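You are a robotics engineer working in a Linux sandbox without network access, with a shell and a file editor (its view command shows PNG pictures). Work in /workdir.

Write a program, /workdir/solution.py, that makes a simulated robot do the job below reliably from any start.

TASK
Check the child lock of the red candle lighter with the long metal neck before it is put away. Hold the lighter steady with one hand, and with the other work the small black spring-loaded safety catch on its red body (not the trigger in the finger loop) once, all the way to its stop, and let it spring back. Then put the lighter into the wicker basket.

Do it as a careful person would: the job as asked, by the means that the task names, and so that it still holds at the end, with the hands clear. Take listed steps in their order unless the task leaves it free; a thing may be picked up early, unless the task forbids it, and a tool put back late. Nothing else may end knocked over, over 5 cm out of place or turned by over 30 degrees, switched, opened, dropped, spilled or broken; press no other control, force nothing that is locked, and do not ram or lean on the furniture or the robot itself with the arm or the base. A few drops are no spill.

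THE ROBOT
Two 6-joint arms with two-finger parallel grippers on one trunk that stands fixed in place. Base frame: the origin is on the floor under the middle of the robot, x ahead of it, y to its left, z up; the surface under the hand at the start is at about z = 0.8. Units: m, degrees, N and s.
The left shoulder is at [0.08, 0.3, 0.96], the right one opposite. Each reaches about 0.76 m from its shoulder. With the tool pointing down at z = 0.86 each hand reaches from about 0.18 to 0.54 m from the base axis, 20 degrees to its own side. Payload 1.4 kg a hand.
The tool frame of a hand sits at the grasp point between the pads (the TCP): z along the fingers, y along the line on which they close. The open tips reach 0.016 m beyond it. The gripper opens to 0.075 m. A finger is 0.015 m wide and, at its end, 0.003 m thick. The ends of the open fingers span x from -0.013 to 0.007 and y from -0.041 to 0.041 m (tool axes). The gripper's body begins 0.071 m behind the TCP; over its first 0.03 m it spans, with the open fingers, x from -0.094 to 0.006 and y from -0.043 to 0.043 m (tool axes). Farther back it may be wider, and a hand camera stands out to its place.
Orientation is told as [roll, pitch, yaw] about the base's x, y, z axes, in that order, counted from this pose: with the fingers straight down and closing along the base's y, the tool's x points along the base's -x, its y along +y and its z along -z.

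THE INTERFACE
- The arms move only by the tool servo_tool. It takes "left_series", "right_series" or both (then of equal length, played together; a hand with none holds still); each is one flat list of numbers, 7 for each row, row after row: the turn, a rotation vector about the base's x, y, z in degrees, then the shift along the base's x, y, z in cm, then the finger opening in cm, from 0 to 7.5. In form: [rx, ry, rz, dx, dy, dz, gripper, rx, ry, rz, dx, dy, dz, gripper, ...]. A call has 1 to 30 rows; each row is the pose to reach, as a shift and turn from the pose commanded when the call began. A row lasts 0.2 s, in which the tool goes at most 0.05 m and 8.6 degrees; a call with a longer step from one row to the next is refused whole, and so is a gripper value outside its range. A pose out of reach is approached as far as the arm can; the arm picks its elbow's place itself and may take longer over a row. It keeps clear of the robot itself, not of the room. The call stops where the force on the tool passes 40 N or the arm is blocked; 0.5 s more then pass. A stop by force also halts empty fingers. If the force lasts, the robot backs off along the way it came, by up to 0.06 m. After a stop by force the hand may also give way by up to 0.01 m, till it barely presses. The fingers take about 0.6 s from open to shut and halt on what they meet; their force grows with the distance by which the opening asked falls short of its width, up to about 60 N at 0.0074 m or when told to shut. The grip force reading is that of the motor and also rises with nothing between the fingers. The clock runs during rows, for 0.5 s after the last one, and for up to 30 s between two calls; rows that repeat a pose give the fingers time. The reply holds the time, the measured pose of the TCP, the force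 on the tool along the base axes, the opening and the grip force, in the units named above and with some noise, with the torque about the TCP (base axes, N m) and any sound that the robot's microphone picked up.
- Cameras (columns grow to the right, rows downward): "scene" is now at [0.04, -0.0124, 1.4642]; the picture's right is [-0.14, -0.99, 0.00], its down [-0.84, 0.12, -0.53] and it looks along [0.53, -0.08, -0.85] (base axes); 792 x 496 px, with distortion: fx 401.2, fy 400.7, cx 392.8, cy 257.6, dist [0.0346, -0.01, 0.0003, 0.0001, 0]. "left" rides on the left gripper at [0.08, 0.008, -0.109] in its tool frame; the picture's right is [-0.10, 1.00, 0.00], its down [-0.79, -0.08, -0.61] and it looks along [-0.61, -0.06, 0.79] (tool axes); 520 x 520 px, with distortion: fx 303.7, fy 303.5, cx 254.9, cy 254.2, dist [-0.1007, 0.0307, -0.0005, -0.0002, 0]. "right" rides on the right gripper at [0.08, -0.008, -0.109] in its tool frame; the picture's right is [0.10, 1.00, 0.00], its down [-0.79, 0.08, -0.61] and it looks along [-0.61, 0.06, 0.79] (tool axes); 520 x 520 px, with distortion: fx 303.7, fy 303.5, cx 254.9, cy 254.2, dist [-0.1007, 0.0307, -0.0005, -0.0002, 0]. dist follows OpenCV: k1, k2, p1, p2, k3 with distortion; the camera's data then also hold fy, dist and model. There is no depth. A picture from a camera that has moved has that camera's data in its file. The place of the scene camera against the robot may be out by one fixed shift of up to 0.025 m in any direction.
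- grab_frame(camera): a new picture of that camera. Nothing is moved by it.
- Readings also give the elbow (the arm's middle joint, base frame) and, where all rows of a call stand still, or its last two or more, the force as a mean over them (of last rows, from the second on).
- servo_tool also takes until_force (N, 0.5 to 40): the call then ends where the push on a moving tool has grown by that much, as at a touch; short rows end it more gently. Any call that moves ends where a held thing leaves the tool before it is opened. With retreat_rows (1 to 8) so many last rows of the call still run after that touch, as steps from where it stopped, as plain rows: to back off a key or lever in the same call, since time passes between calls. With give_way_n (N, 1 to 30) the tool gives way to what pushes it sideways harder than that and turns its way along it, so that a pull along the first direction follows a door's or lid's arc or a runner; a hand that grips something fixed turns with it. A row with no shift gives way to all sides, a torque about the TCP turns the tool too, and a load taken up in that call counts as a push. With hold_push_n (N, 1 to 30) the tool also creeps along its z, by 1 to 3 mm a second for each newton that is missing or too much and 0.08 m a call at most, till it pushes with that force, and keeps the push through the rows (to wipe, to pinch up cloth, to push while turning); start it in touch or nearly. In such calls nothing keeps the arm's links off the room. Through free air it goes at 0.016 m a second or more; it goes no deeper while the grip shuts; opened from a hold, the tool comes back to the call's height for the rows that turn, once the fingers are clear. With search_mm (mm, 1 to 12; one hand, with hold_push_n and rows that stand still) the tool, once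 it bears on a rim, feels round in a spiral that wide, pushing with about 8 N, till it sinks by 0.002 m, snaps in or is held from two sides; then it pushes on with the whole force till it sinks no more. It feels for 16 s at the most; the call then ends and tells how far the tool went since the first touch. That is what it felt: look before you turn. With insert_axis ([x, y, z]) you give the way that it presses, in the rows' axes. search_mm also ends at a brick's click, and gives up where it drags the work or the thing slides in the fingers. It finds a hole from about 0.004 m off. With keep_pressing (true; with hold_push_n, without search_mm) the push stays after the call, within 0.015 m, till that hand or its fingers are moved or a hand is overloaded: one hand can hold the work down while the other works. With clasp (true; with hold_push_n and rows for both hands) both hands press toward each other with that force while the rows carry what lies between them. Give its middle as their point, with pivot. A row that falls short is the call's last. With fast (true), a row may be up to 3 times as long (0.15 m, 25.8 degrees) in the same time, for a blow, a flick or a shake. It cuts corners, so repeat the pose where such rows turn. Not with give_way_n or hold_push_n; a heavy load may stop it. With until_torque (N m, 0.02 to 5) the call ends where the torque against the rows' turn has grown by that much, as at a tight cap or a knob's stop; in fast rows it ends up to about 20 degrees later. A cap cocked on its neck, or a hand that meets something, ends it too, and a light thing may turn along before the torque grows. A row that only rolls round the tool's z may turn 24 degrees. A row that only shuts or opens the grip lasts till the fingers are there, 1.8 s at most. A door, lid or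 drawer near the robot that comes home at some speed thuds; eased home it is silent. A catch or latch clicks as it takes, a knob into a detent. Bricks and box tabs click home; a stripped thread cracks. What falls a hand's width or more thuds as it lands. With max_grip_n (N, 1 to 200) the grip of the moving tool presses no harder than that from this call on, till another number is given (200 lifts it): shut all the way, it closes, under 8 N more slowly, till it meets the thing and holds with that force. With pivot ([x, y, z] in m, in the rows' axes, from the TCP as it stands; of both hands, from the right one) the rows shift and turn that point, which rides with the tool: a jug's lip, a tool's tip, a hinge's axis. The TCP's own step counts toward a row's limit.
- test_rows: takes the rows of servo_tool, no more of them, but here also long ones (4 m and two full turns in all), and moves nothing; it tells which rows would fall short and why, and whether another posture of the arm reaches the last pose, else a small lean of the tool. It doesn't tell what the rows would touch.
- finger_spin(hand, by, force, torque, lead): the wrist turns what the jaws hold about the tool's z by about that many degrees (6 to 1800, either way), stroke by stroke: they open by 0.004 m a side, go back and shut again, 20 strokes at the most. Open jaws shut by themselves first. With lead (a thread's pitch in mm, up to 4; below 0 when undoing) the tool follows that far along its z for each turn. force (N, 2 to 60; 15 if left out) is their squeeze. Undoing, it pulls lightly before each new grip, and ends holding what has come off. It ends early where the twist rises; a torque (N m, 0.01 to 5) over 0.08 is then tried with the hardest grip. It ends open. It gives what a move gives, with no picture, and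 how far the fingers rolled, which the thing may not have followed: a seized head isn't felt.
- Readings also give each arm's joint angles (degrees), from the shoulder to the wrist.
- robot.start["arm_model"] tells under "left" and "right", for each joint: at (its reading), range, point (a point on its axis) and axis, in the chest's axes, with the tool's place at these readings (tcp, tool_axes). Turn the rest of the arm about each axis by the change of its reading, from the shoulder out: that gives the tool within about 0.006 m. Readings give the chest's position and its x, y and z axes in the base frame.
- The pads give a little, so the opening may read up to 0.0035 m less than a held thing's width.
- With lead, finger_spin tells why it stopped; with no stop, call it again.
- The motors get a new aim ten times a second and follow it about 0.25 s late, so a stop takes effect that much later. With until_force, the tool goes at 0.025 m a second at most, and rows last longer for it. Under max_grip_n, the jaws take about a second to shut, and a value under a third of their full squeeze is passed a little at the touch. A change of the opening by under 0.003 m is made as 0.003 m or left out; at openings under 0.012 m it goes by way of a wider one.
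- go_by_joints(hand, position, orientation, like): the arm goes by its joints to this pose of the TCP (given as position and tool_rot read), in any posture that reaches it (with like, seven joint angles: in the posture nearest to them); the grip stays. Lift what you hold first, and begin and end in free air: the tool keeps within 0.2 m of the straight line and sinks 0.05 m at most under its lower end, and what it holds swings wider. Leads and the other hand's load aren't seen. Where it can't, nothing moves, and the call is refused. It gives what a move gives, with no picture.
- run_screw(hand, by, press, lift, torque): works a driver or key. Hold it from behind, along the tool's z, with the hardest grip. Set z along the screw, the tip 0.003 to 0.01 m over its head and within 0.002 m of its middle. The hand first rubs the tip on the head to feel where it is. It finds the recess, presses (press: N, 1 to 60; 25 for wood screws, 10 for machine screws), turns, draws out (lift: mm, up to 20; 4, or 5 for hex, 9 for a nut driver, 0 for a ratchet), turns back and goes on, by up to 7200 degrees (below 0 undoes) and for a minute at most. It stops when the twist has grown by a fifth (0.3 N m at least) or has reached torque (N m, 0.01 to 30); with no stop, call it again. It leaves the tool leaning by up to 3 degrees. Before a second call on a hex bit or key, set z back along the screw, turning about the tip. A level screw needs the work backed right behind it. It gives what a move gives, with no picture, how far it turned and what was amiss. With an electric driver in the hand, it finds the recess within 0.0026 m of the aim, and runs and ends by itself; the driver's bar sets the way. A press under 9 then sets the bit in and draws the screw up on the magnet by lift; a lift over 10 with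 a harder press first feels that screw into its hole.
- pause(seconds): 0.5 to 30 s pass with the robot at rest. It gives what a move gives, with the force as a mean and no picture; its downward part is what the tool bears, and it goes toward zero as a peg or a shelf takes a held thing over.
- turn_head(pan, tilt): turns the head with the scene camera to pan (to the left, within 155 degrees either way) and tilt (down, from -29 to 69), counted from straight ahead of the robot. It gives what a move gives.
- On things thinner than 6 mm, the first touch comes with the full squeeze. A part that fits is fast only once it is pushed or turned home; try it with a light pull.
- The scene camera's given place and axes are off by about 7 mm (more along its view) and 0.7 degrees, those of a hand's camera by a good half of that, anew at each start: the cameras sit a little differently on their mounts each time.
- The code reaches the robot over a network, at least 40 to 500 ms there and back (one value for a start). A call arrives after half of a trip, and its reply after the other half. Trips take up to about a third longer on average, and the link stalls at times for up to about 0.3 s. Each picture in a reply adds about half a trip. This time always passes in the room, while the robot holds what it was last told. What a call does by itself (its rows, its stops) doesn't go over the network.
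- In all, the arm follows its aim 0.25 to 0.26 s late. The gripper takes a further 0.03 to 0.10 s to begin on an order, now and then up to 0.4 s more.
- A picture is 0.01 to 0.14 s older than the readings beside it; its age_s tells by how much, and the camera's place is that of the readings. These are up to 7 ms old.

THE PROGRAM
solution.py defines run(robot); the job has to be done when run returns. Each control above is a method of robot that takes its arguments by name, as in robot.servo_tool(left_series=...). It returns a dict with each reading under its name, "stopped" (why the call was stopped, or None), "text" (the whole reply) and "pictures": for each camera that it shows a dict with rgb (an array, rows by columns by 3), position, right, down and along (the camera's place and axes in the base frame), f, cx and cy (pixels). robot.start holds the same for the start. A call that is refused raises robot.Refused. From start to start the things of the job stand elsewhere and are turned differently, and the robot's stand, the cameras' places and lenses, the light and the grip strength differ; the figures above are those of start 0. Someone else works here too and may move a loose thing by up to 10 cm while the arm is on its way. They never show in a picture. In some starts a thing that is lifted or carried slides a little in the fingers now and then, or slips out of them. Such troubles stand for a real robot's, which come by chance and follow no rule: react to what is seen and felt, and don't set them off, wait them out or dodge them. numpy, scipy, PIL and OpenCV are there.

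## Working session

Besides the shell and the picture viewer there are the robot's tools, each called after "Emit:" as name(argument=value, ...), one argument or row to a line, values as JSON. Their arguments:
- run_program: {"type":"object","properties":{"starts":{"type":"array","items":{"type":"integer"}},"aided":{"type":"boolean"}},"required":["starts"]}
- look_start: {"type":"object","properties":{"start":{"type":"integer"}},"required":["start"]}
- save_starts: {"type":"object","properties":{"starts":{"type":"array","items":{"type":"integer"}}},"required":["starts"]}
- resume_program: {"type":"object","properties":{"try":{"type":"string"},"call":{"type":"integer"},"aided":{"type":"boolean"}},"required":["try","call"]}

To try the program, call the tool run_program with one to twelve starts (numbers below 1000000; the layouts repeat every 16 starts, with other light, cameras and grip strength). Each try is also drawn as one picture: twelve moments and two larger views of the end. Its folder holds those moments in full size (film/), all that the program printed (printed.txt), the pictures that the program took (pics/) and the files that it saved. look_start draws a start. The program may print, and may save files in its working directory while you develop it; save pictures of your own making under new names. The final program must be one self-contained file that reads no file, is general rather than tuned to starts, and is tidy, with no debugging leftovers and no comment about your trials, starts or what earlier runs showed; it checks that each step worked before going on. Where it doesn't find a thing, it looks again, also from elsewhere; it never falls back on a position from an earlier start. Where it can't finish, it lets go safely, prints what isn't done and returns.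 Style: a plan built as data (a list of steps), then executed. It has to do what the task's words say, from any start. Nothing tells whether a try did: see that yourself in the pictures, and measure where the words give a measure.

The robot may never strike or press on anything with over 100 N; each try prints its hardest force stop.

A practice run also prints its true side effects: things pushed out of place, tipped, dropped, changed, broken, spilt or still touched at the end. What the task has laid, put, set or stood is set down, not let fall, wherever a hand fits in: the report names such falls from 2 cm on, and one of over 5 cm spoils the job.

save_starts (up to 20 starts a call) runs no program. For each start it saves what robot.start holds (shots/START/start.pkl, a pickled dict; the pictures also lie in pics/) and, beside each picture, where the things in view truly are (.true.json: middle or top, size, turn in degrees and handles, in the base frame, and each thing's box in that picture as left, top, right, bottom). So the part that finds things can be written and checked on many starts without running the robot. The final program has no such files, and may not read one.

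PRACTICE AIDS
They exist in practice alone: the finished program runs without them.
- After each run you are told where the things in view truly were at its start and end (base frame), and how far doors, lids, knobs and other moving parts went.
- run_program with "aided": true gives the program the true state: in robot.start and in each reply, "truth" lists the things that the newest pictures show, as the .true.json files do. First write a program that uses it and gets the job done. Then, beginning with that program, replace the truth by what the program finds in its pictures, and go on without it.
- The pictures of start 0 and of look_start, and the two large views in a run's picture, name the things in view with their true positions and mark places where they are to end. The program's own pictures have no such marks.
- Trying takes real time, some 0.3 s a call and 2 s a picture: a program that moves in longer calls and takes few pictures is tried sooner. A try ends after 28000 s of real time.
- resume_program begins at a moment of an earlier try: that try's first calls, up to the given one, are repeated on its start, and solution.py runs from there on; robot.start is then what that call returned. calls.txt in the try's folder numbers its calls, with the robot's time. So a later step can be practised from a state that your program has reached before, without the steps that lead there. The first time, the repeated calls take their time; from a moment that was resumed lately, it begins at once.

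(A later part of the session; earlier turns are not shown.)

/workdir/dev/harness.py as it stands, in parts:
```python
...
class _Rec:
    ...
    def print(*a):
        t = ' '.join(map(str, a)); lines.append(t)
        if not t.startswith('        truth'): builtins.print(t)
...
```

```bash
cd /workdir && cat src/60_job.py
```

```text
# ---------------------------------------------------------------- the job

HEAD_POSES = ((0, 58), (22, 58), (-22, 58), (0, 68), (0, 45))
LIFT = 0.04
# The fingers' gap from the back of the catch to the front of the body, with the catch at its stop.
GAP_AT_STOP = CATCH_HALF[0] - CATCH_CENTRE[0] - CATCH_TRAVEL


def park_pose(hand):
    return Pose(np.array([0.33, 0.33 * SIDE[hand], TABLE_Z + 0.13]), np.diag([-1.0, 1.0, -1.0]))


class Job:
    """The steps of the job, and what is known about the lighter and the basket.

    Places are as the scene camera has them, with the table at its known height.
    """

    def __init__(self, robot):
        self.robot = robot
        self.readings = dict(robot.start)
        self.arms = {hand: Arm(robot, hand, self.readings) for hand in HANDS}
        self.scene_lift = 0.0
        self.lighter = self.basket = self.table_edge = self.check = None
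        self.carrier = self.load = self.picked_at = self.resting = self.over_basket = None

    # ---- looking

    def scene_view(self):
        picture = self.robot.grab_frame(camera="scene")["pictures"]["scene"]
        return View(picture, Pose(self.scene_lift * UP, np.eye(3)))

    def look_over_table(self):
        """Looks for the basket and the lighter in a new scene picture; tells whether the lighter shows."""
        view = self.scene_view()
        basket = find_basket(view) or self.basket
        if basket is None:
            return False
        lift = TABLE_Z - basket.p[2]
        self.scene_lift += lift
        self.basket = basket.shifted(lift * UP)
        lighter = find_lighter(view, basket.p[2] + BODY_HALF[2])
        if lighter:
            self.lighter = lighter.shifted(lift * UP)
            self.table_edge = find_table_edge(view, lighter.outer([-BODY_HALF[0], 0, 0]), basket.p[2])
            DBG('survey lighter', self.lighter.p, np.degrees(self.lighter.yaw).round(1), 'up %d' % self.lighter.R[2, 2].round(), 'basket', self.basket.p, np.degrees(self.basket.yaw).round(1), 'edge %.3f' % self.table_edge)  #D
        return lighter is not None

    def survey(self):
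        """Finds the basket and the lighter; if need be with the arms aside and the head turned."""
        if self.look_over_table():
            return
        for pan, tilt in HEAD_POSES:
            if self.basket:
                self.park()
            self.readings.update(self.robot.turn_head(pan=pan, tilt=tilt))
            if self.look_over_table():
                return
        raise Trouble("the lighter isn't in sight" if self.basket else "the basket isn't in sight")

    def lighter_unmoved(self):
        """Whether the scene camera shows the lighter where it was."""
        seen = find_lighter(self.scene_view(), self.lighter.p[2], [self.lighter])
        DBG('unmoved?', seen and (seen.p - self.lighter.p) * 1000)  #D
        return seen is not None and np.linalg.norm(seen.p - self.lighter.p) < 0.01

    def first_sight(self, arm, held=False):
        """Finds the lighter in a hand's camera and learns from its known place how far the arm's readings are off."""
        red, hover = arm.look(), arm.reading
        guesses = [self.lighter] + [Pose(np.r_[pose.p[:2], self.lighter.p[2]], self.lighter.R)
                                    for pose in rough_lighter_poses(red, self.lighter.p[2] + 0.003)[:2]]
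        sighting = best_sighting(red, guesses, (0.007, 0.03, 0.025 if arm.has_sighted else 0.05), arm.tool.p)
        if sighting is None:
            raise Trouble("the lighter isn't where it was last seen")
        error = self.lighter.p - sighting.pose.p
        DBG('first sight', arm.hand, 'q %.2f' % sighting.quality, 'error', error * 1000, 'shift', (arm.shift + error) * 1000, 'twist', np.degrees(arm.twist + sighting.twist))  #D
        if not held and np.linalg.norm(error[:2]) > 0.012 and not self.lighter_unmoved():
            self.park(arm)
            if not self.lighter_unmoved():
                raise Trouble("the lighter has been moved")
            self.travel(arm, hover.turned(arm.twist, hover.p).shifted(arm.shift))
        arm.shift, arm.twist, arm.has_sighted = arm.shift + error, arm.twist + sighting.twist, True
        self.lighter = Pose(self.lighter.p, sighting.pose.R)

    def sight(self, arm):
        """Measures the lighter's pose anew with a hand's camera; returns the view's red and the pose as seen."""
        red = arm.look()
        sighting = fit_lighter(red, self.lighter, (0.005, 0.03, 0.02), arm.tool.p)
        DBG('sight', arm.hand, 'q %.2f' % sighting.quality, 'offset', (sighting.pose.p - self.lighter.p) * 1000, 'twist', np.degrees(arm.twist + sighting.twist), 'tip', sighting.seen.inner(arm.tool.outer(FINGERTIPS_MIDDLE)) * 1000, level=1 + (sighting.quality > 0.7))  #D
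        if sighting.quality < 0.35 or np.linalg.norm(sighting.pose.p - self.lighter.p) > 0.02:
            raise Trouble("the lighter has moved")
        self.lighter, arm.twist = sighting.pose, arm.twist + sighting.twist
        return red, sighting.seen

    # ---- moving

    def room(self, hand):
        return Room(hand, self.arms[hand].twist, self.arms[hand].shift, self.basket)

    def rooms(self):
        return {hand: self.room(hand) for hand in HANDS}

    def spheres(self, arm):
        return self.room(arm.hand).spheres(arm.tool, arm.gap)

    def other(self, arm):
        return self.arms[HANDS[1 - HANDS.index(arm.hand)]]

    def shared_room(self, arm):
        return replace(self.room(arm.hand), other_arm=self.spheres(self.other(arm)))

    def travel(self, arm, goal, load=None):
        arm.follow(find_way(self.shared_room(arm), arm.tool, goal, max(arm.gap, arm.opening), load))

    def park(self, *arms):
        """Takes these arms, or both, out of the way."""
        for arm in arms or self.arms.values():
            arm.back_out()
            goal = park_pose(arm.hand).shifted(arm.shift)
            if np.linalg.norm(arm.tool.p - goal.p) > 0.05:
                self.travel(arm, goal)

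    def above(self, grasp, height):
        return (lying_frame(self.lighter) @ grasp).shifted(height * UP)

    def off_grasp(self, arm, grasp):
        """How far the fingertips are from their place in a grasp, along, across and above the lighter."""
        return lying_frame(self.lighter).inner(arm.tool.outer(FINGERTIPS_MIDDLE)) - grasp.outer(FINGERTIPS_MIDDLE)

    def approach(self, arm, grasp, opening, back, held=False):
        """Brings a hand over its grasp, `back` nearer to the body's end, where its camera sights the lighter."""
        def hover():
            return self.above(grasp, HOVER).shifted(-back * self.lighter.R[:, 0])

        arm.opening = opening
        self.travel(arm, hover())
        self.first_sight(arm, held)
        arm.way_out = [hover() if held else self.above(grasp, HOVER)]
        DBG('room', self.shared_room(arm).slacks(self.above(grasp, 0), opening) * 1000)  #D
        if self.shared_room(arm).slacks(self.above(grasp, 0), opening).min() < 0.002:
            raise Trouble(f"the {arm.hand} hand has no room at the lighter")

    def line_up(self, arm, grasp, tolerance, lean_tolerance):
        """Steers the fingertips by sight to just above their place in a grasp."""
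        for _ in range(4):
            arm.move(self.above(grasp, 0.016))
            self.sight(arm)
            lean = np.linalg.norm(turn_between(arm.tool.R, self.above(grasp, 0).R))
            if np.abs(self.off_grasp(arm, grasp)[:2]).max() < tolerance and lean < lean_tolerance:
                return

    def take_neck(self, arm, grasp):
        """Shuts a hand on the neck of the lighter as it lies."""
        self.park(self.other(arm))
        self.approach(arm, grasp, NECK_OPENING, max(grasp.p[0] - 0.06, 0))
        self.line_up(arm, grasp, 0.005, np.radians(4))
        arm.feel_down(self.above(grasp, 0))
        if self.off_grasp(arm, grasp)[2] > 0.005:
            arm.move(self.above(grasp, -0.003))
        _, aside, high = self.off_grasp(arm, grasp)
        DBG('touch', self.off_grasp(arm, grasp) * 1000, 'F', self.readings[arm.hand + '_wrist_force'])  #D
        if abs(aside) > 0.013 or high > 0.008:
            raise Trouble("the fingers didn't get down on both sides of the neck")
        if not shows_neck_at(arm.look(), lying_frame(self.lighter), grasp.outer(FINGERTIPS_MIDDLE)[0]):
            raise Trouble("the lighter has moved")
        arm.set_fingers(0.0)
        if not arm.holds_neck:
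            raise Trouble("the fingers missed the lighter's neck")

    def let_go(self, arm):
        arm.set_fingers(NECK_OPENING)
        arm.back_out()

    # ---- checking the child lock

    def plan_hands(self):
        """Chooses the hands for the check; tells how much room they have."""
        if self.lighter.R[2, 2] < 0:
            raise Trouble("the catch doesn't face up")
        self.check = plan_check(self.rooms(), self.lighter, self.table_edge, may_move=False)
        DBG('check', self.check.holder, 'slack %.0f' % (self.check.slack * 1000))  #D
        return self.check.slack

    def make_room(self):
        """Slides the lighter a little if both hands can't get at it where it lies."""
        if self.plan_hands() > 0.018:
            return
        goal = plan_check(self.rooms(), self.lighter, self.table_edge, may_move=True).lighter
        hand, grasp = plan_shift(self.rooms(), self.lighter, goal)
        arm = self.arms[hand]
        self.take_neck(arm, grasp)
        end = Pose.level(*goal.p[:2], self.lighter.p[2], goal.yaw) @ lying_frame(self.lighter).inverse() @ arm.tool
        raised = [pose.shifted(0.015 * UP) for pose in (arm.tool, end)]
        arm.follow(line(arm.tool, raised[0], 2) + line(*raised, 2 * steps_between(*raised)))
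        arm.way_out = [end.shifted(HOVER * UP)]
        arm.feel_down(end)
        self.let_go(arm)
        self.park(arm)
        self.survey()
        if self.plan_hands() < 0.008:
            raise Trouble("there is no room for both hands at the lighter")

    def hold(self):
        self.take_neck(self.arms[self.check.holder], self.check.hold)

    def reach_catch(self):
        """Sets one fingertip on the body behind the catch, with the other in front of the body."""
        arm, pinch = self.arms[self.check.worker], self.check.pinch
        self.approach(arm, pinch, PINCH_OPENING, 0.025, held=True)
        for _ in range(4):
            self.line_up(arm, pinch, 0.0025, np.radians(1.5))
            arm.feel_down(self.above(pinch, 0))
            self.sight(arm)
            DBG('touch', self.off_grasp(arm, pinch) * 1000, 'lean', np.degrees(turn_between(self.above(pinch, 0).R, arm.tool.R) @ self.lighter.R), 'F', self.readings[arm.hand + '_wrist_force'])  #D
            if np.all(np.abs(self.off_grasp(arm, pinch)) < [0.005, 0.0042, 0.003]):
                arm.move(arm.tool.shifted(-0.004 * UP))
                arm.set_fingers(0.044)
                return
        raise Trouble("the fingertips don't get to the catch")

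    def catch_shown(self, arm):
        """The catch's travel in a new picture of the hand, or None where it can't be told."""
        red = arm.look()
        sighting = fit_lighter(red, self.lighter, (0.005, 0.03, 0.02), arm.tool.p)
        travel = catch_travel(red, sighting.seen) if sighting.quality > 0.35 else None
        DBG('catch', None if travel is None else round(travel * 1000, 1), 'q %.2f' % sighting.quality, 'gap', arm.gap, 'grip', self.readings[arm.hand + '_finger_force'], 'tip', sighting.seen.inner(arm.tool.outer(FINGERTIPS_MIDDLE)) * 1000)  #D
        return travel

    def slide_catch(self):
        """Closes the fingers with more and more force till the catch goes no farther."""
        arm = self.arms[self.check.worker]
        if not self.other(arm).holds_neck:
            raise Trouble("the lighter isn't held")
        for force in (28, 40, 55):
            before = arm.gap
            arm.set_fingers(GAP_AT_STOP - 0.007, force)
            if before - arm.gap < 0.0005 and arm.gap < GAP_AT_STOP + 0.002:
                break
        travel = self.catch_shown(arm)
        felt = abs(arm.gap - GAP_AT_STOP) < 0.002
        seen = travel is not None and travel > CATCH_TRAVEL - 0.001
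        if not (seen or felt and (travel is None or travel > CATCH_TRAVEL / 2)):
            raise Trouble("the catch didn't get to its stop")

    def free_catch(self):
        """Opens the fingers and sees that the catch springs back."""
        arm = self.arms[self.check.worker]
        arm.set_fingers(PINCH_OPENING)
        travel = self.catch_shown(arm)
        if travel is None or travel > 0.0025:
            arm.move(self.above(self.check.pinch, 0.016))
            travel = self.catch_shown(arm)
        if travel is None or travel > 0.0025:
            raise Trouble("the catch wasn't seen to spring back")

    def release(self):
        self.park(self.arms[self.check.worker])
        self.let_go(self.arms[self.check.holder])
        self.park()

    # ---- putting it away

    def look_into_basket(self, arm):
        """Whether a hand's camera shows the lighter on the basket's floor."""
        red = arm.look()
        poses = rough_lighter_poses(red, TABLE_Z + BASKET_FLOOR + BODY_HALF[2])
        DBG('in basket?', poses and self.basket.inner(poses[0].outer([-0.05, 0, 0])))  #D
        if poses and in_basket(self.basket, poses[0]):
            self.lighter = poses[0]
            return True
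        return False

    def locate(self):
        """Finds the lighter on the table or, after a slip, in the basket."""
        if self.look_over_table():
            return
        if self.over_basket:
            arm, pose = self.over_basket
            arm.opening = OPEN
            self.travel(arm, pose)
            found = self.look_into_basket(arm)
            self.park(arm)
            if found:
                return
        self.survey()

    def lies_in_basket(self):
        return in_basket(self.basket, self.lighter)

    def pick_up(self):
        hand, grasp, self.resting = plan_carry(self.rooms(), self.lighter)
        arm = self.carrier = self.arms[hand]
        self.take_neck(arm, grasp)
        self.picked_at, self.load = arm.tool, arm.tool.inverse() @ self.lighter
        arm.way_out = []
        arm.move(self.picked_at.shifted(LIFT * UP))

    def plan_descent(self):
        """Sees how the lighter sits in the fingers and where the basket is; returns the poses above and in it."""
        arm = self.carrier
        if not arm.holds_neck:
            raise Trouble("the lighter has slipped out of the fingers")
        sighting = best_sighting(arm.look(), [arm.tool @ self.load], (0.004, 0.02, 0.1), arm.tool.p)
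        if sighting:
            DBG('load q %.2f' % sighting.quality, 'slid', (arm.tool.inner(sighting.seen.p) - self.load.p) * 1000, np.degrees(turn_between(self.load.R, arm.tool.R.T @ sighting.seen.R)), 'gap', arm.gap)  #D
            self.load = arm.tool.inverse() @ sighting.seen
        self.basket = follow_basket(self.scene_view(), self.basket, self.spheres(arm))
        DBG('believed', self.basket.inner((arm.tool @ self.load).outer([0.017, -0.0135, 0])))  #D
        return plan_delivery(self.room(arm.hand), self.load, self.resting)

    def carry(self):
        above, _ = self.plan_descent()
        self.over_basket = self.carrier, above
        self.travel(self.carrier, above, self.load)

    def set_down(self):
        arm = self.carrier
        above, down = self.plan_descent()
        self.travel(arm, above, self.load) if np.linalg.norm(arm.tool.p - above.p) > 0.04 else arm.move(above)
        arm.way_out = [above]
        arm.move(above.toward(down, 0.8))
        borne = arm.bear_down(down)
        DBG('floor', borne, (arm.tool.p - down.p) * 1000, 'F', self.readings[arm.hand + '_wrist_force'])  #D
        if arm.tool.p[2] - down.p[2] > 0.018:
            raise Trouble("the hand didn't get down to the basket's floor")
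        arm.look(); self.scene_view()  #D
        arm.set_fingers(RELEASE_OPENING)
        arm.back_out()

    def confirm(self):
        """Sees the lighter lying in the basket, and takes the hand away."""
        arm = self.carrier
        arm.set_fingers(OPEN)
        inside = self.look_into_basket(arm)
        self.park()
        if not inside:
            raise Trouble("the lighter doesn't show in the basket")

    # ---- after trouble

    def put_back(self, arm):
        """Lays the held lighter on the table: where it was picked up, if it has been carried."""
        if arm is self.carrier:
            arm.back_out()
            self.travel(arm, self.picked_at.shifted(LIFT * UP), self.load)
            arm.bear_down(self.picked_at)
        else:
            arm.feel_down(arm.tool)

    def recover(self):
        """Lets go without dropping anything, and takes both arms out of the way."""
        for arm in sorted(self.arms.values(), key=lambda one: one.holds_neck):
            if arm.holds_neck:
                self.put_back(arm)
                arm.way_out = [arm.tool.shifted(HOVER * UP)]
            if arm.opening != OPEN:
                arm.set_fingers(max(NECK_OPENING, PINCH_OPENING * (arm.opening > 0)))
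            if self.basket:
                self.park(arm)
```

```bash
cd /workdir && cat src/90_run.py dev/harness.py dev/build.sh dev/ed.py dev/core.py dev/lg.py dev/pv.py; ls; ls dev
```

```text
# ---------------------------------------------------------------- the plan

@dataclass(frozen=True)
class Step:
    """What to do, the step to go on with after trouble, and a test that makes the step needless."""
    name: str
    action: Callable
    after_trouble: str
    unless: Callable = None


PLAN = [
    Step("find the lighter and the basket", Job.survey, "find the lighter and the basket"),
    Step("make room for both hands", Job.make_room, "find the lighter and the basket"),
    Step("hold the lighter steady", Job.hold, "find the lighter and the basket"),
    Step("set the fingers at the catch", Job.reach_catch, "find the lighter and the basket"),
    Step("slide the catch to its stop", Job.slide_catch, "find the lighter and the basket"),
    Step("let the catch spring back", Job.free_catch, "find the lighter again"),
    Step("take both hands off", Job.release, "find the lighter again"),
    Step("find the lighter again", Job.locate, "find the lighter again"),
    Step("pick the lighter up", Job.pick_up, "find the lighter again", Job.lies_in_basket),
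    Step("carry it over the basket", Job.carry, "find the lighter again", Job.lies_in_basket),
    Step("set it down in the basket", Job.set_down, "find the lighter again", Job.lies_in_basket),
    Step("see that it lies in the basket", Job.confirm, "find the lighter again", Job.lies_in_basket),
]
TRIES_PER_STEP = 4


def run(robot):
    job, names = Job(robot), [step.name for step in PLAN]
    troubles = dict.fromkeys(names, 0)
    index = 0
    while index < len(PLAN):
        step = PLAN[index]
        try:
            if not (step.unless and step.unless(job)):
                DBG('==', step.name)  #D
                step.action(job)
            index += 1
        except Trouble as trouble:
            print(f"Trouble in '{step.name}': {trouble}")
            troubles[step.name] += 1
            job.recover()
            if troubles[step.name] == TRIES_PER_STEP:
                print("Not done:", "; ".join(names[index:]))
                return
            index = names.index(step.after_trouble)
    print("Done.")


import pickle
np.set_printoptions(precision=3, suppress=True, linewidth=220)
class _Rec:
    def __init__(s, robot): s._r = robot; s.start = robot.start; s.Refused = robot.Refused; s.log = []; s.seen = None
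    def __getattr__(s, name):
        def call(**kw):
            r = getattr(s._r, name)(**kw); s.log.append(((name, kw), r))
            if r.get('stopped') and 'until_force' not in kw: print('      STOP', len(s.log), r['stopped'][:70])
            T = {t['name']: t for t in r.get('truth') or []}
            if 'lighter safety button' in T and name == 'grab_frame':
                now = (T['lighter safety button'].get('now'), T.get('lighter trigger', {}).get('now'), T['candle lighter']['centre'], T['candle lighter']['yaw'], T['candle lighter']['tilt'])
                if 'wicker basket' in T: s.basket = T['wicker basket']
                B = getattr(s, 'basket', None)
                if B and T['candle lighter']['centre'][2] > 0.815: now += ('inB', Pose.level(*B['centre'][:2], 0.8, np.radians(B['yaw'])).inner(T['candle lighter']['centre']).round(3).tolist())
                if now != s.seen and (s.seen is None or now[:2] != s.seen[:2] or np.abs(np.subtract(now[2], s.seen[2])).max() > 0.0025): print('        truth', len(s.log), *now)
                if now != s.seen and (s.seen is None or now[:2] != s.seen[:2] or np.abs(np.subtract(now[2], s.seen[2])).max() > 0.0025): s.seen = now
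            return r
        return call
_run = run
def run(robot):
    global DBG
    rec = _Rec(robot); lines = []
    def DBG(*a, level=1):
        if level <= 1: lines.append(' '.join([f'[{len(rec.log)}]'] + [str(np.round(x, 1 if np.abs(x).max() > 1.3 else 3)) if isinstance(x, np.ndarray) else str(x) for x in a]))
    global print
    import builtins
    def print(*a):
        t = ' '.join(map(str, a)); lines.append(t)
        if not t.startswith('        truth'): builtins.print(t)
    try: _run(rec)
    finally:
        pickle.dump((robot.start, rec.log), open('log.pkl', 'wb')); open('dbg.txt', 'w').write('\n'.join(lines) + '\n')
#!/bin/bash
cd /workdir
if [ "$1" = final ]; then cat src/*.py | grep -v '#D$' > solution.py; else cat src/*.py dev/harness.py > solution.py; fi
python -m pyflakes solution.py 2>/dev/null | head; python -c "import ast;ast.parse(open('/workdir/solution.py').read())"; wc -l solution.py
def sub(p, old, new, count=1):
    p='/workdir/src/'+p; s=open(p).read(); assert old in s, (p, old); open(p,'w').write(s.replace(old,new) if count==0 else s.replace(old,new,count))
def between(p, a, b, new):
    p='/workdir/src/'+p; s=open(p).read(); i=s.index(a); j=s.index(b,i) if b else len(s); open(p,'w').write(s[:i]+new+s[j:])
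import glob,pickle,json,time,sys
for _f in sorted(glob.glob('/workdir/src/[1-8]*.py')): exec(compile(open(_f).read(),_f,'exec'))
def toolof(d,h): return Pose(np.array(d[h+'_position']),Rotation.from_euler('xyz',d[h+'_tool_rot'],degrees=True).as_matrix()@np.diag([-1.,1,-1]))
def shot(i): return pickle.load(open(f'/workdir/shots/{i}/start.pkl','rb')),{o['name']:o for o in json.load(open(f'/workdir/shots/{i}/pics/000_scene.true.json'))['things']}
def truepose(o): 
    P=Pose.level(*o['centre'][:2],0.8105,np.radians(o['yaw'])); return Pose(P.outer([-0.017,0.0135,0]),P.R)
def tile(T,cols):
    H=max(i.shape[0] for i in T); W=max(i.shape[1] for i in T)
    T=[np.pad(t,((0,H-t.shape[0]),(0,W-t.shape[1]),(0,0))) for t in T]
    while len(T)%cols: T.append(np.zeros_like(T[0]))
    return np.vstack([np.hstack(T[i:i+cols]) for i in range(0,len(T),cols)])
np.set_printoptions(precision=4,suppress=True,linewidth=200)
def logpics(run):
    st,log=pickle.load(open(run+'/log.pkl','rb')); last=dict(st); out=[]
    for tag,r in log:
        last={**last,**r}
        for n,c in r.get('pictures',{}).items(): out.append((n,c,last))
    return st,out
def overlay(red,S,pivot,scale=3,slide=0.0,pad=25):
    v=red.view; Tn=turn(S.twist); o=S.pose.inner(pivot+Tn@(v.pose.p-pivot))
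    box=np.array(list(itertools.product((-0.11, 0.01), (-0.045, 0.02), (-0.01, 0.02))))
    uv=v.project(pivot+(S.pose.outer(box)-pivot)@Tn); lo=np.clip(uv.min(0)-pad,0,None).astype(int); hi=np.minimum(uv.max(0)+pad,v.rgb.shape[1::-1]).astype(int)
    im=cv2.resize(v.rgb[lo[1]:hi[1],lo[0]:hi[0],::-1].astype(np.uint8),None,fx=scale,fy=scale,interpolation=cv2.INTER_CUBIC)
    yy,xx=np.mgrid[:im.shape[0],:im.shape[1]]; px=np.stack([(xx+.5)/scale-.5+lo[0],(yy+.5)/scale-.5+lo[1]],-1).reshape(-1,2)
    r=v.rays(px)@Tn.T@S.pose.R
    c=CATCH_CENTRE+[slide,0,0]
    for f,cen,sp,col in ((red_parts_distance,np.zeros(3),0.011,(0,255,0)),(lambda q:box_distance(q-c,CATCH_HALF,CATCH_ROUNDING),c,0.004,(0,255,255))):
        m=(nearest_approach(f,o,r,cen,sp)<0).reshape(xx.shape); im[m^ndimage.binary_erosion(m)]=col
    h=cv2.resize(red.hidden[lo[1]:hi[1],lo[0]:hi[0]].astype(np.uint8),None,fx=scale,fy=scale,interpolation=0)>0; im[h^ndimage.binary_erosion(h)]=(255,128,0)
    p,b=red.outline(np.ones_like(red.mask))
    for q,bb in zip(p,b):
        x,y=np.round((q-lo+.5)*scale-.5).astype(int)
        if 0<=x<im.shape[1] and 0<=y<im.shape[0]: im[y,x]=(255,0,0) if bb>0.8 else (255,255,255)
    return im
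exec(open('/workdir/dev/core.py').read())
run=sys.argv[1]; st,log=pickle.load(open(run+'/log.pkl','rb'))
for k in range(int(sys.argv[2]),int(sys.argv[3])+1):
    (n,kw),r=log[k-1]
    if n=='servo_tool':
        h='left' if 'left_series' in kw else 'right'; rows=np.reshape(kw[h+'_series'],(-1,7))
        print(k,h,len(rows),rows[-1].round(1),{a:b for a,b in kw.items() if 'series' not in a},'t',r['time_s'],r[h+'_position'],r[h+'_tool_rot'],'F',r[h+'_wrist_force'],'gap',r[h+'_finger_gap'],r[h+'_finger_force'],r['stopped'] or '')
exec(open('/workdir/dev/core.py').read())
run=sys.argv[1]; st,log=pickle.load(open(run+'/log.pkl','rb')); T=[]
cols=int(sys.argv[2]); sc=float(sys.argv[3]); crop=None
for a in sys.argv[4:]:
    if ',' in a: crop=list(map(int,a.split(','))); continue
    (n,kw),r=log[int(a)-1]; c=list(r['pictures'].values())[0]; im=c['rgb'][:,:,::-1]
    if crop: im=im[crop[1]:crop[3],crop[0]:crop[2]]
    im=cv2.resize(im,None,fx=sc,fy=sc,interpolation=cv2.INTER_CUBIC if sc>1 else cv2.INTER_AREA); cv2.putText(im,a,(4,16),0,0.6,(0,255,255),2); T.append(im)
cv2.imwrite('/workdir/dev/a.png',tile(T,cols))
dev
pics
runs
shots
solution.py
src
start0
a.png
a1.py
b.png
b0.py
b1.py
b2.py
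build.sh
cam.py
core.py
e1.py
ed.py
g1.py
g2.py
g3.py
harness.py
k1.py
kin.py
l1.py
last.sh
lg.py
lib0.py
lib1.py
lib2.py
m0.png
m1.png
m2.png
m3.png
mont.py
old1
old2
p1.py
p2.py
p3.py
p4.py
pv.py
t1.py
t2.py
t3.py
t4.py
t5.py
```

View /workdir/start0/pics/000_scene.png

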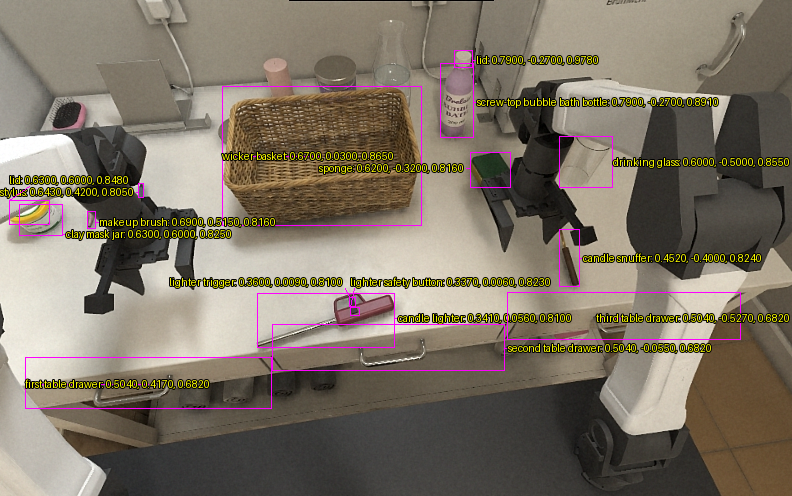

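```bash
cd /workdir && ls runs | tail -30; cat dev/t5.py dev/p3.py; for i in $(seq 0 15); do python - <<E
import json
T={o['name']:o for o in json.load(open('/workdir/shots/$i/pics/000_scene.true.json'))['things']}
print($i, [(n,o['centre'],o.get('yaw'),o.get('size') if n not in ('candle lighter','wicker basket') else '') for n,o in T.items() if 'lighter ' not in n])
E
done; nproc
```

```text
002_start0
003_start0
004_start0
004_start13
005_start0
006_start0
007_start0
008_start0
009_start0
010_start0
010_start3
010_start6
010_start7
011_start6
012_start6
013_start0
013_start1
013_start2
013_start4
014_start0
014_start1
014_start2
014_start4
exec(open('/workdir/dev/core.py').read())
for run in sorted(glob.glob('runs/01[04]_*')):
    st,log=pickle.load(open(run+'/log.pkl','rb')); best=(1,); oo=[]
    for k,((n,kw),r) in enumerate(log,1):
        if n!='servo_tool': continue
        A=arm_spheres('right',toolof(r,'right'),max(r['right_finger_gap'],0)); B=arm_spheres('left',toolof(r,'left'),max(r['left_finger_gap'],0))
        D=cdist(A[:,:3],B[:,:3])-A[:,3:]-B[:,3]; i,j=np.unravel_index(D.argmin(),D.shape)
        best=min(best,(round(D.min(),3),k,int(i),int(j)))
        oo+=[(k,v[:75]) for a,v in r.items() if 'out of reach' in a]
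    print(run,best,len(oo),oo[:2])
exec(open('/workdir/dev/core.py').read())
DBG_LEVEL=int(sys.argv[1])
for i in map(int,sys.argv[2:]) if len(sys.argv)>2 else range(16):
    st,Tr=shot(i); b=Tr['wicker basket']; B=Pose.level(*b['centre'][:2],0.8,np.radians(b['yaw'])); L=truepose(Tr['candle lighter'])
    E=[o['centre'][0] for n,o in Tr.items() if 'drawer' in n][0]-0.207
    rooms={h:Room(h,np.zeros(3),B) for h in HANDS}
    t=time.time(); c=plan_check(rooms,L,E,False); s=f'{i} {c.holder} slack {c.slack*1000:.0f}'
    if c.slack<0.018:
        c=plan_check(rooms,L,E,True); h,g=plan_shift(rooms,L,c.lighter)
        s+=f' -> {c.holder} {c.slack*1000:.0f} move {((c.lighter.p-L.p)[:2]*1000).round()} {np.degrees(wrap(c.lighter.yaw-L.yaw)):.0f} by {h} x{g.p[0]*1000:.0f} z{g.R[:,2].round(2)} cam{g.R[0,0]:.0f}'
    t1=time.time(); L=c.lighter; h,g,rest=plan_carry(rooms,L); t2=time.time()
    print(s,'| carry',h,g.R[:,2].round(2),'cam%.0f'%g.R[0,0],'t %.1f %.1f'%(t1-t,t2-t1))
    T=L@g; up,dn=plan_delivery(rooms[h],g.inverse(),rest); t=time.time(); w=find_way(rooms[h],T.shifted(0.03*UP),up,0.008,g.inverse()); print('       rise at %.3f from edge, t %.1f'%([p for p in w if p.p[2]>0.87][0].p[0]-E,time.time()-t),end=''); print('       way',len(w),'max z %.3f'%max(p.p[2] for p in w),'slack',np.min([rooms[h].slacks(p,0.008,g.inverse()) for p in w],0).round(3),np.degrees(joint_angles(h,T)[0]).round(),np.degrees(joint_angles(h,dn)[0]).round())
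0 [('candle lighter', [0.341, 0.056, 0.81], 101.0, ''), ('wicker basket', [0.67, 0.03, 0.865], 90.0, ''), ('candle snuffer', [0.452, -0.4, 0.824], 0.0, [0.227, 0.032, 0.048]), ('sponge', [0.62, -0.32, 0.816], None, None), ('first table drawer', [0.504, 0.417, 0.682], None, None), ('drinking glass', [0.6, -0.5, 0.855], 0.0, [0.072, 0.07, 0.11]), ('stylus', [0.643, 0.42, 0.805], 8.0, [0.127, 0.01, 0.01]), ('third table drawer', [0.504, -0.527, 0.682], None, None), ('second table drawer', [0.504, -0.055, 0.682], None, None), ('lid', [0.79, -0.27, 0.978], -90.0, [0.032, 0.032, 0.016]), ('clay mask jar', [0.63, 0.6, 0.825], -80.0, [0.064, 0.064, 0.049]), ('screw-top bubble bath bottle', [0.79, -0.27, 0.891], -90.0, [0.058, 0.058, 0.183]), ('makeup brush', [0.69, 0.515, 0.816], 4.0, [0.173, 0.031, 0.031])]
1 [('candle lighter', [0.382, -0.088, 0.81], -115.0, ''), ('wicker basket', [0.67, -0.02, 0.865], 90.0, ''), ('candle snuffer', [0.452, -0.45, 0.824], 0.0, [0.227, 0.032, 0.048]), ('first table drawer', [0.504, 0.367, 0.682], None, None), ('sponge', [0.62, -0.37, 0.816], None, None), ('stylus', [0.643, 0.37, 0.805], 8.0, [0.127, 0.01, 0.01]), ('second table drawer', [0.504, -0.105, 0.682], None, None), ('drinking glass', [0.6, -0.55, 0.855], 0.0, [0.072, 0.07, 0.11]), ('lid', [0.79, -0.32, 0.978], -90.0, [0.032, 0.032, 0.016]), ('clay mask jar', [0.63, 0.55, 0.825], -80.0, [0.064, 0.064, 0.049]), ('third table drawer', [0.504, -0.577, 0.682], None, None), ('screw-top bubble bath bottle', [0.79, -0.32, 0.891], -90.0, [0.058, 0.058, 0.183])]
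2 [('candle lighter', [0.363, -0.017, 0.81], 104.0, ''), ('wicker basket', [0.57, -0.02, 0.865], 90.0, ''), ('sponge', [0.52, -0.37, 0.816], None, None), ('candle snuffer', [0.352, -0.45, 0.824], 0.0, [0.227, 0.032, 0.048]), ('stylus', [0.543, 0.37, 0.805], 8.0, [0.127, 0.01, 0.01]), ('first table drawer', [0.404, 0.367, 0.682], None, None), ('drinking glass', [0.5, -0.55, 0.855], 0.0, [0.072, 0.07, 0.11]), ('second table drawer', [0.404, -0.105, 0.682], None, None), ('lid', [0.69, -0.32, 0.978], -90.0, [0.032, 0.032, 0.016]), ('makeup brush', [0.59, 0.465, 0.816], 4.0, [0.173, 0.031, 0.031]), ('clay mask jar', [0.53, 0.55, 0.825], -80.0, [0.064, 0.064, 0.049]), ('screw-top bubble bath bottle', [0.69, -0.32, 0.891], -90.0, [0.058, 0.058, 0.183]), ('third table drawer', [0.404, -0.577, 0.682], None, None)]
3 [('candle lighter', [0.313, -0.056, 0.81], 94.0, ''), ('wicker basket', [0.57, -0.07, 0.865], 90.0, ''), ('stylus', [0.543, 0.32, 0.805], 8.0, [0.127, 0.01, 0.01]), ('first table drawer', [0.404, 0.317, 0.682], None, None), ('candle snuffer', [0.352, -0.5, 0.824], 0.0, [0.227, 0.032, 0.048]), ('lid', [0.53, 0.5, 0.848], -80.0, [0.072, 0.072, 0.01]), ('clay mask jar', [0.53, 0.5, 0.825], -80.0, [0.064, 0.064, 0.049]), ('sponge', [0.52, -0.42, 0.816], None, None), ('makeup brush', [0.59, 0.415, 0.816], 4.0, [0.173, 0.031, 0.031]), ('second table drawer', [0.404, -0.155, 0.682], None, None), ('drinking glass', [0.5, -0.6, 0.855], 0.0, [0.072, 0.07, 0.11]), ('screw-top bubble bath bottle', [0.69, -0.37, 0.891], -90.0, [0.058, 0.058, 0.183]), ('third table drawer', [0.404, -0.627, 0.682], None, None), ('candle lid', [0.75, 0.13, 0.806], 0.0, [0.1, 0.1, 0.012])]
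4 [('candle lighter', [0.329, -0.053, 0.81], -153.0, ''), ('wicker basket', [0.594, -0.089, 0.865], -88.0, ''), ('first table drawer', [0.454, 0.317, 0.682], None, None), ('stylus', [0.593, 0.32, 0.805], 8.0, [0.127, 0.01, 0.01]), ('candle snuffer', [0.402, -0.5, 0.824], 0.0, [0.227, 0.032, 0.048]), ('lid', [0.58, 0.5, 0.848], -80.0, [0.072, 0.072, 0.01]), ('clay mask jar', [0.58, 0.5, 0.825], -80.0, [0.064, 0.064, 0.049]), ('second table drawer', [0.454, -0.155, 0.682], None, None), ('sponge', [0.57, -0.42, 0.816], None, None), ('makeup brush', [0.64, 0.415, 0.816], 4.0, [0.173, 0.031, 0.031]), ('drinking glass', [0.55, -0.6, 0.855], 0.0, [0.072, 0.07, 0.11]), ('third table drawer', [0.454, -0.627, 0.682], None, None), ('screw-top bubble bath bottle', [0.74, -0.37, 0.891], -90.0, [0.058, 0.058, 0.183]), ('candle lid', [0.8, 0.13, 0.806], 0.0, [0.1, 0.1, 0.012])]
5 [('candle lighter', [0.409, -0.017, 0.81], 91.0, ''), ('wicker basket', [0.59, -0.006, 0.865], 92.0, ''), ('candle snuffer', [0.402, -0.45, 0.824], 0.0, [0.227, 0.032, 0.048]), ('sponge', [0.57, -0.37, 0.816], None, None), ('first table drawer', [0.454, 0.367, 0.682], None, None), ('stylus', [0.593, 0.37, 0.805], 8.0, [0.127, 0.01, 0.01]), ('second table drawer', [0.454, -0.105, 0.682], None, None), ('drinking glass', [0.55, -0.55, 0.855], 0.0, [0.072, 0.07, 0.11]), ('lid', [0.74, -0.32, 0.978], -90.0, [0.032, 0.032, 0.016]), ('clay mask jar', [0.58, 0.55, 0.825], -80.0, [0.064, 0.064, 0.049]), ('screw-top bubble bath bottle', [0.74, -0.32, 0.891], -90.0, [0.058, 0.058, 0.183]), ('third table drawer', [0.454, -0.577, 0.682], None, None), ('candle lid', [0.8, 0.18, 0.806], 0.0, [0.1, 0.1, 0.012])]
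6 [('candle lighter', [0.358, -0.074, 0.81], 76.0, ''), ('wicker basket', [0.617, -0.044, 0.865], 93.0, ''), ('candle snuffer', [0.452, -0.45, 0.824], 0.0, [0.227, 0.032, 0.048]), ('sponge', [0.62, -0.37, 0.816], None, None), ('first table drawer', [0.504, 0.367, 0.682], None, None), ('stylus', [0.643, 0.37, 0.805], 8.0, [0.127, 0.01, 0.01]), ('second table drawer', [0.504, -0.105, 0.682], None, None), ('drinking glass', [0.6, -0.55, 0.855], 0.0, [0.072, 0.07, 0.11]), ('lid', [0.79, -0.32, 0.978], -90.0, [0.032, 0.032, 0.016]), ('clay mask jar', [0.63, 0.55, 0.825], -80.0, [0.064, 0.064, 0.049]), ('third table drawer', [0.504, -0.577, 0.682], None, None), ('screw-top bubble bath bottle', [0.79, -0.32, 0.891], -90.0, [0.058, 0.058, 0.183])]
7 [('candle lighter', [0.311, 0.109, 0.81], -68.0, ''), ('wicker basket', [0.62, -0.02, 0.865], 90.0, ''), ('candle snuffer', [0.402, -0.45, 0.824], 0.0, [0.227, 0.032, 0.048]), ('sponge', [0.57, -0.37, 0.816], None, None), ('first table drawer', [0.454, 0.367, 0.682], None, None), ('stylus', [0.593, 0.37, 0.805], 8.0, [0.127, 0.01, 0.01]), ('second table drawer', [0.454, -0.105, 0.682], None, None), ('drinking glass', [0.55, -0.55, 0.855], 0.0, [0.072, 0.07, 0.11]), ('lid', [0.74, -0.32, 0.978], -90.0, [0.032, 0.032, 0.016]), ('clay mask jar', [0.58, 0.55, 0.825], -80.0, [0.064, 0.064, 0.049]), ('makeup brush', [0.64, 0.465, 0.816], 4.0, [0.173, 0.031, 0.031]), ('screw-top bubble bath bottle', [0.74, -0.32, 0.891], -90.0, [0.058, 0.058, 0.183]), ('third table drawer', [0.454, -0.577, 0.682], None, None)]
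8 [('candle lighter', [0.352, 0.121, 0.81], 49.0, ''), ('wicker basket', [0.6, 0.001, 0.865], 86.0, ''), ('candle snuffer', [0.402, -0.45, 0.824], 0.0, [0.227, 0.032, 0.048]), ('sponge', [0.57, -0.37, 0.816], None, None), ('first table drawer', [0.454, 0.367, 0.682], None, None), ('stylus', [0.593, 0.37, 0.805], 8.0, [0.127, 0.01, 0.01]), ('second table drawer', [0.454, -0.105, 0.682], None, None), ('drinking glass', [0.55, -0.55, 0.855], 0.0, [0.072, 0.07, 0.11]), ('lid', [0.74, -0.32, 0.978], -90.0, [0.032, 0.032, 0.016]), ('clay mask jar', [0.58, 0.55, 0.825], -80.0, [0.064, 0.064, 0.049]), ('screw-top bubble bath bottle', [0.74, -0.32, 0.891], -90.0, [0.058, 0.058, 0.183]), ('third table drawer', [0.454, -0.577, 0.682], None, None), ('candle lid', [0.8, 0.18, 0.806], 0.0, [0.1, 0.1, 0.012])]
9 [('candle lighter', [0.329, 0.087, 0.81], -98.0, ''), ('wicker basket', [0.575, -0.038, 0.865], -88.0, ''), ('candle snuffer', [0.402, -0.45, 0.824], 0.0, [0.227, 0.032, 0.048]), ('sponge', [0.57, -0.37, 0.816], None, None), ('stylus', [0.593, 0.37, 0.805], 8.0, [0.127, 0.01, 0.01]), ('first table drawer', [0.454, 0.367, 0.682], None, None), ('second table drawer', [0.454, -0.105, 0.682], None, None), ('drinking glass', [0.55, -0.55, 0.855], 0.0, [0.072, 0.07, 0.11]), ('lid', [0.74, -0.32, 0.978], -90.0, [0.032, 0.032, 0.016]), ('clay mask jar', [0.58, 0.55, 0.825], -80.0, [0.064, 0.064, 0.049]), ('makeup brush', [0.64, 0.465, 0.816], 4.0, [0.173, 0.031, 0.031]), ('screw-top bubble bath bottle', [0.74, -0.32, 0.891], -90.0, [0.058, 0.058, 0.183]), ('third table drawer', [0.454, -0.577, 0.682], None, None)]
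10 [('candle lighter', [0.376, -0.036, 0.81], 104.0, ''), ('wicker basket', [0.62, -0.07, 0.865], 90.0, ''), ('candle snuffer', [0.402, -0.5, 0.824], 0.0, [0.227, 0.032, 0.048]), ('stylus', [0.593, 0.32, 0.805], 8.0, [0.127, 0.01, 0.01]), ('first table drawer', [0.454, 0.317, 0.682], None, None), ('sponge', [0.57, -0.42, 0.816], None, None), ('second table drawer', [0.454, -0.155, 0.682], None, None), ('lid', [0.74, -0.37, 0.978], -90.0, [0.032, 0.032, 0.016]), ('clay mask jar', [0.58, 0.5, 0.825], -80.0, [0.064, 0.064, 0.049]), ('makeup brush', [0.64, 0.415, 0.816], 4.0, [0.173, 0.031, 0.031]), ('drinking glass', [0.55, -0.6, 0.855], 0.0, [0.072, 0.07, 0.11]), ('screw-top bubble bath bottle', [0.74, -0.37, 0.891], -90.0, [0.058, 0.058, 0.183]), ('third table drawer', [0.454, -0.627, 0.682], None, None)]
11 [('candle lighter', [0.279, 0.004, 0.81], -90.0, ''), ('wicker basket', [0.611, -0.064, 0.865], -90.0, ''), ('first table drawer', [0.454, 0.317, 0.682], None, None), ('stylus', [0.593, 0.32, 0.805], 8.0, [0.127, 0.01, 0.01]), ('candle snuffer', [0.402, -0.5, 0.824], 0.0, [0.227, 0.032, 0.048]), ('sponge', [0.57, -0.42, 0.816], None, None), ('second table drawer', [0.454, -0.155, 0.682], None, None), ('lid', [0.74, -0.37, 0.978], -90.0, [0.032, 0.032, 0.016]), ('clay mask jar', [0.58, 0.5, 0.825], -80.0, [0.064, 0.064, 0.049]), ('makeup brush', [0.64, 0.415, 0.816], 4.0, [0.173, 0.031, 0.031]), ('drinking glass', [0.55, -0.6, 0.855], 0.0, [0.072, 0.07, 0.11]), ('screw-top bubble bath bottle', [0.74, -0.37, 0.891], -90.0, [0.058, 0.058, 0.183]), ('third table drawer', [0.454, -0.627, 0.682], None, None)]
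12 [('candle lighter', [0.384, 0.028, 0.81], -77.0, ''), ('wicker basket', [0.649, -0.136, 0.865], 92.0, ''), ('stylus', [0.593, 0.32, 0.805], 8.0, [0.127, 0.01, 0.01]), ('first table drawer', [0.454, 0.317, 0.682], None, None), ('candle snuffer', [0.402, -0.5, 0.824], 0.0, [0.227, 0.032, 0.048]), ('sponge', [0.57, -0.42, 0.816], None, None), ('second table drawer', [0.454, -0.155, 0.682], None, None), ('lid', [0.74, -0.37, 0.978], -90.0, [0.032, 0.032, 0.016]), ('clay mask jar', [0.58, 0.5, 0.825], -80.0, [0.064, 0.064, 0.049]), ('makeup brush', [0.64, 0.415, 0.816], 4.0, [0.173, 0.031, 0.031]), ('drinking glass', [0.55, -0.6, 0.855], 0.0, [0.072, 0.07, 0.11]), ('screw-top bubble bath bottle', [0.74, -0.37, 0.891], -90.0, [0.058, 0.058, 0.183]), ('third table drawer', [0.454, -0.627, 0.682], None, None)]
13 [('candle lighter', [0.327, -0.027, 0.81], -109.0, ''), ('wicker basket', [0.62, -0.02, 0.865], 90.0, ''), ('candle snuffer', [0.402, -0.45, 0.824], 0.0, [0.227, 0.032, 0.048]), ('sponge', [0.57, -0.37, 0.816], None, None), ('first table drawer', [0.454, 0.367, 0.682], None, None), ('stylus', [0.593, 0.37, 0.805], 8.0, [0.127, 0.01, 0.01]), ('second table drawer', [0.454, -0.105, 0.682], None, None), ('drinking glass', [0.55, -0.55, 0.855], 0.0, [0.072, 0.07, 0.11]), ('lid', [0.74, -0.32, 0.978], -90.0, [0.032, 0.032, 0.016]), ('clay mask jar', [0.58, 0.55, 0.825], -80.0, [0.064, 0.064, 0.049]), ('makeup brush', [0.64, 0.465, 0.816], 4.0, [0.173, 0.031, 0.031]), ('screw-top bubble bath bottle', [0.74, -0.32, 0.891], -90.0, [0.058, 0.058, 0.183]), ('third table drawer', [0.454, -0.577, 0.682], None, None)]
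14 [('candle lighter', [0.294, -0.037, 0.81], 101.0, ''), ('wicker basket', [0.56, 0.013, 0.865], -180.0, ''), ('candle snuffer', [0.352, -0.4, 0.824], 0.0, [0.227, 0.032, 0.048]), ('sponge', [0.52, -0.32, 0.816], None, None), ('stylus', [0.543, 0.42, 0.805], 8.0, [0.127, 0.01, 0.01]), ('drinking glass', [0.5, -0.5, 0.855], 0.0, [0.072, 0.07, 0.11]), ('first table drawer', [0.404, 0.417, 0.682], None, None), ('screw-top bubble bath bottle', [0.69, -0.27, 0.891], -90.0, [0.058, 0.058, 0.183]), ('third table drawer', [0.404, -0.527, 0.682], None, None), ('lid', [0.53, 0.6, 0.848], -80.0, [0.072, 0.072, 0.01]), ('makeup brush', [0.59, 0.515, 0.816], 4.0, [0.173, 0.031, 0.031]), ('second table drawer', [0.404, -0.055, 0.682], None, None), ('clay mask jar', [0.53, 0.6, 0.825], -80.0, [0.064, 0.064, 0.049])]
15 [('candle lighter', [0.245, -0.051, 0.81], 69.0, ''), ('wicker basket', [0.54, -0.014, 0.865], -96.0, ''), ('sponge', [0.52, -0.37, 0.816], None, None), ('candle snuffer', [0.352, -0.45, 0.824], 0.0, [0.227, 0.032, 0.048]), ('stylus', [0.543, 0.37, 0.805], 8.0, [0.127, 0.01, 0.01]), ('first table drawer', [0.404, 0.367, 0.682], None, None), ('drinking glass', [0.5, -0.55, 0.855], 0.0, [0.072, 0.07, 0.11]), ('second table drawer', [0.404, -0.105, 0.682], None, None), ('lid', [0.69, -0.32, 0.978], -90.0, [0.032, 0.032, 0.016]), ('makeup brush', [0.59, 0.465, 0.816], 4.0, [0.173, 0.031, 0.031]), ('clay mask jar', [0.53, 0.55, 0.825], -80.0, [0.064, 0.064, 0.049]), ('screw-top bubble bath bottle', [0.69, -0.32, 0.891], -90.0, [0.058, 0.058, 0.183]), ('third table drawer', [0.404, -0.577, 0.682], None, None)]
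2
```

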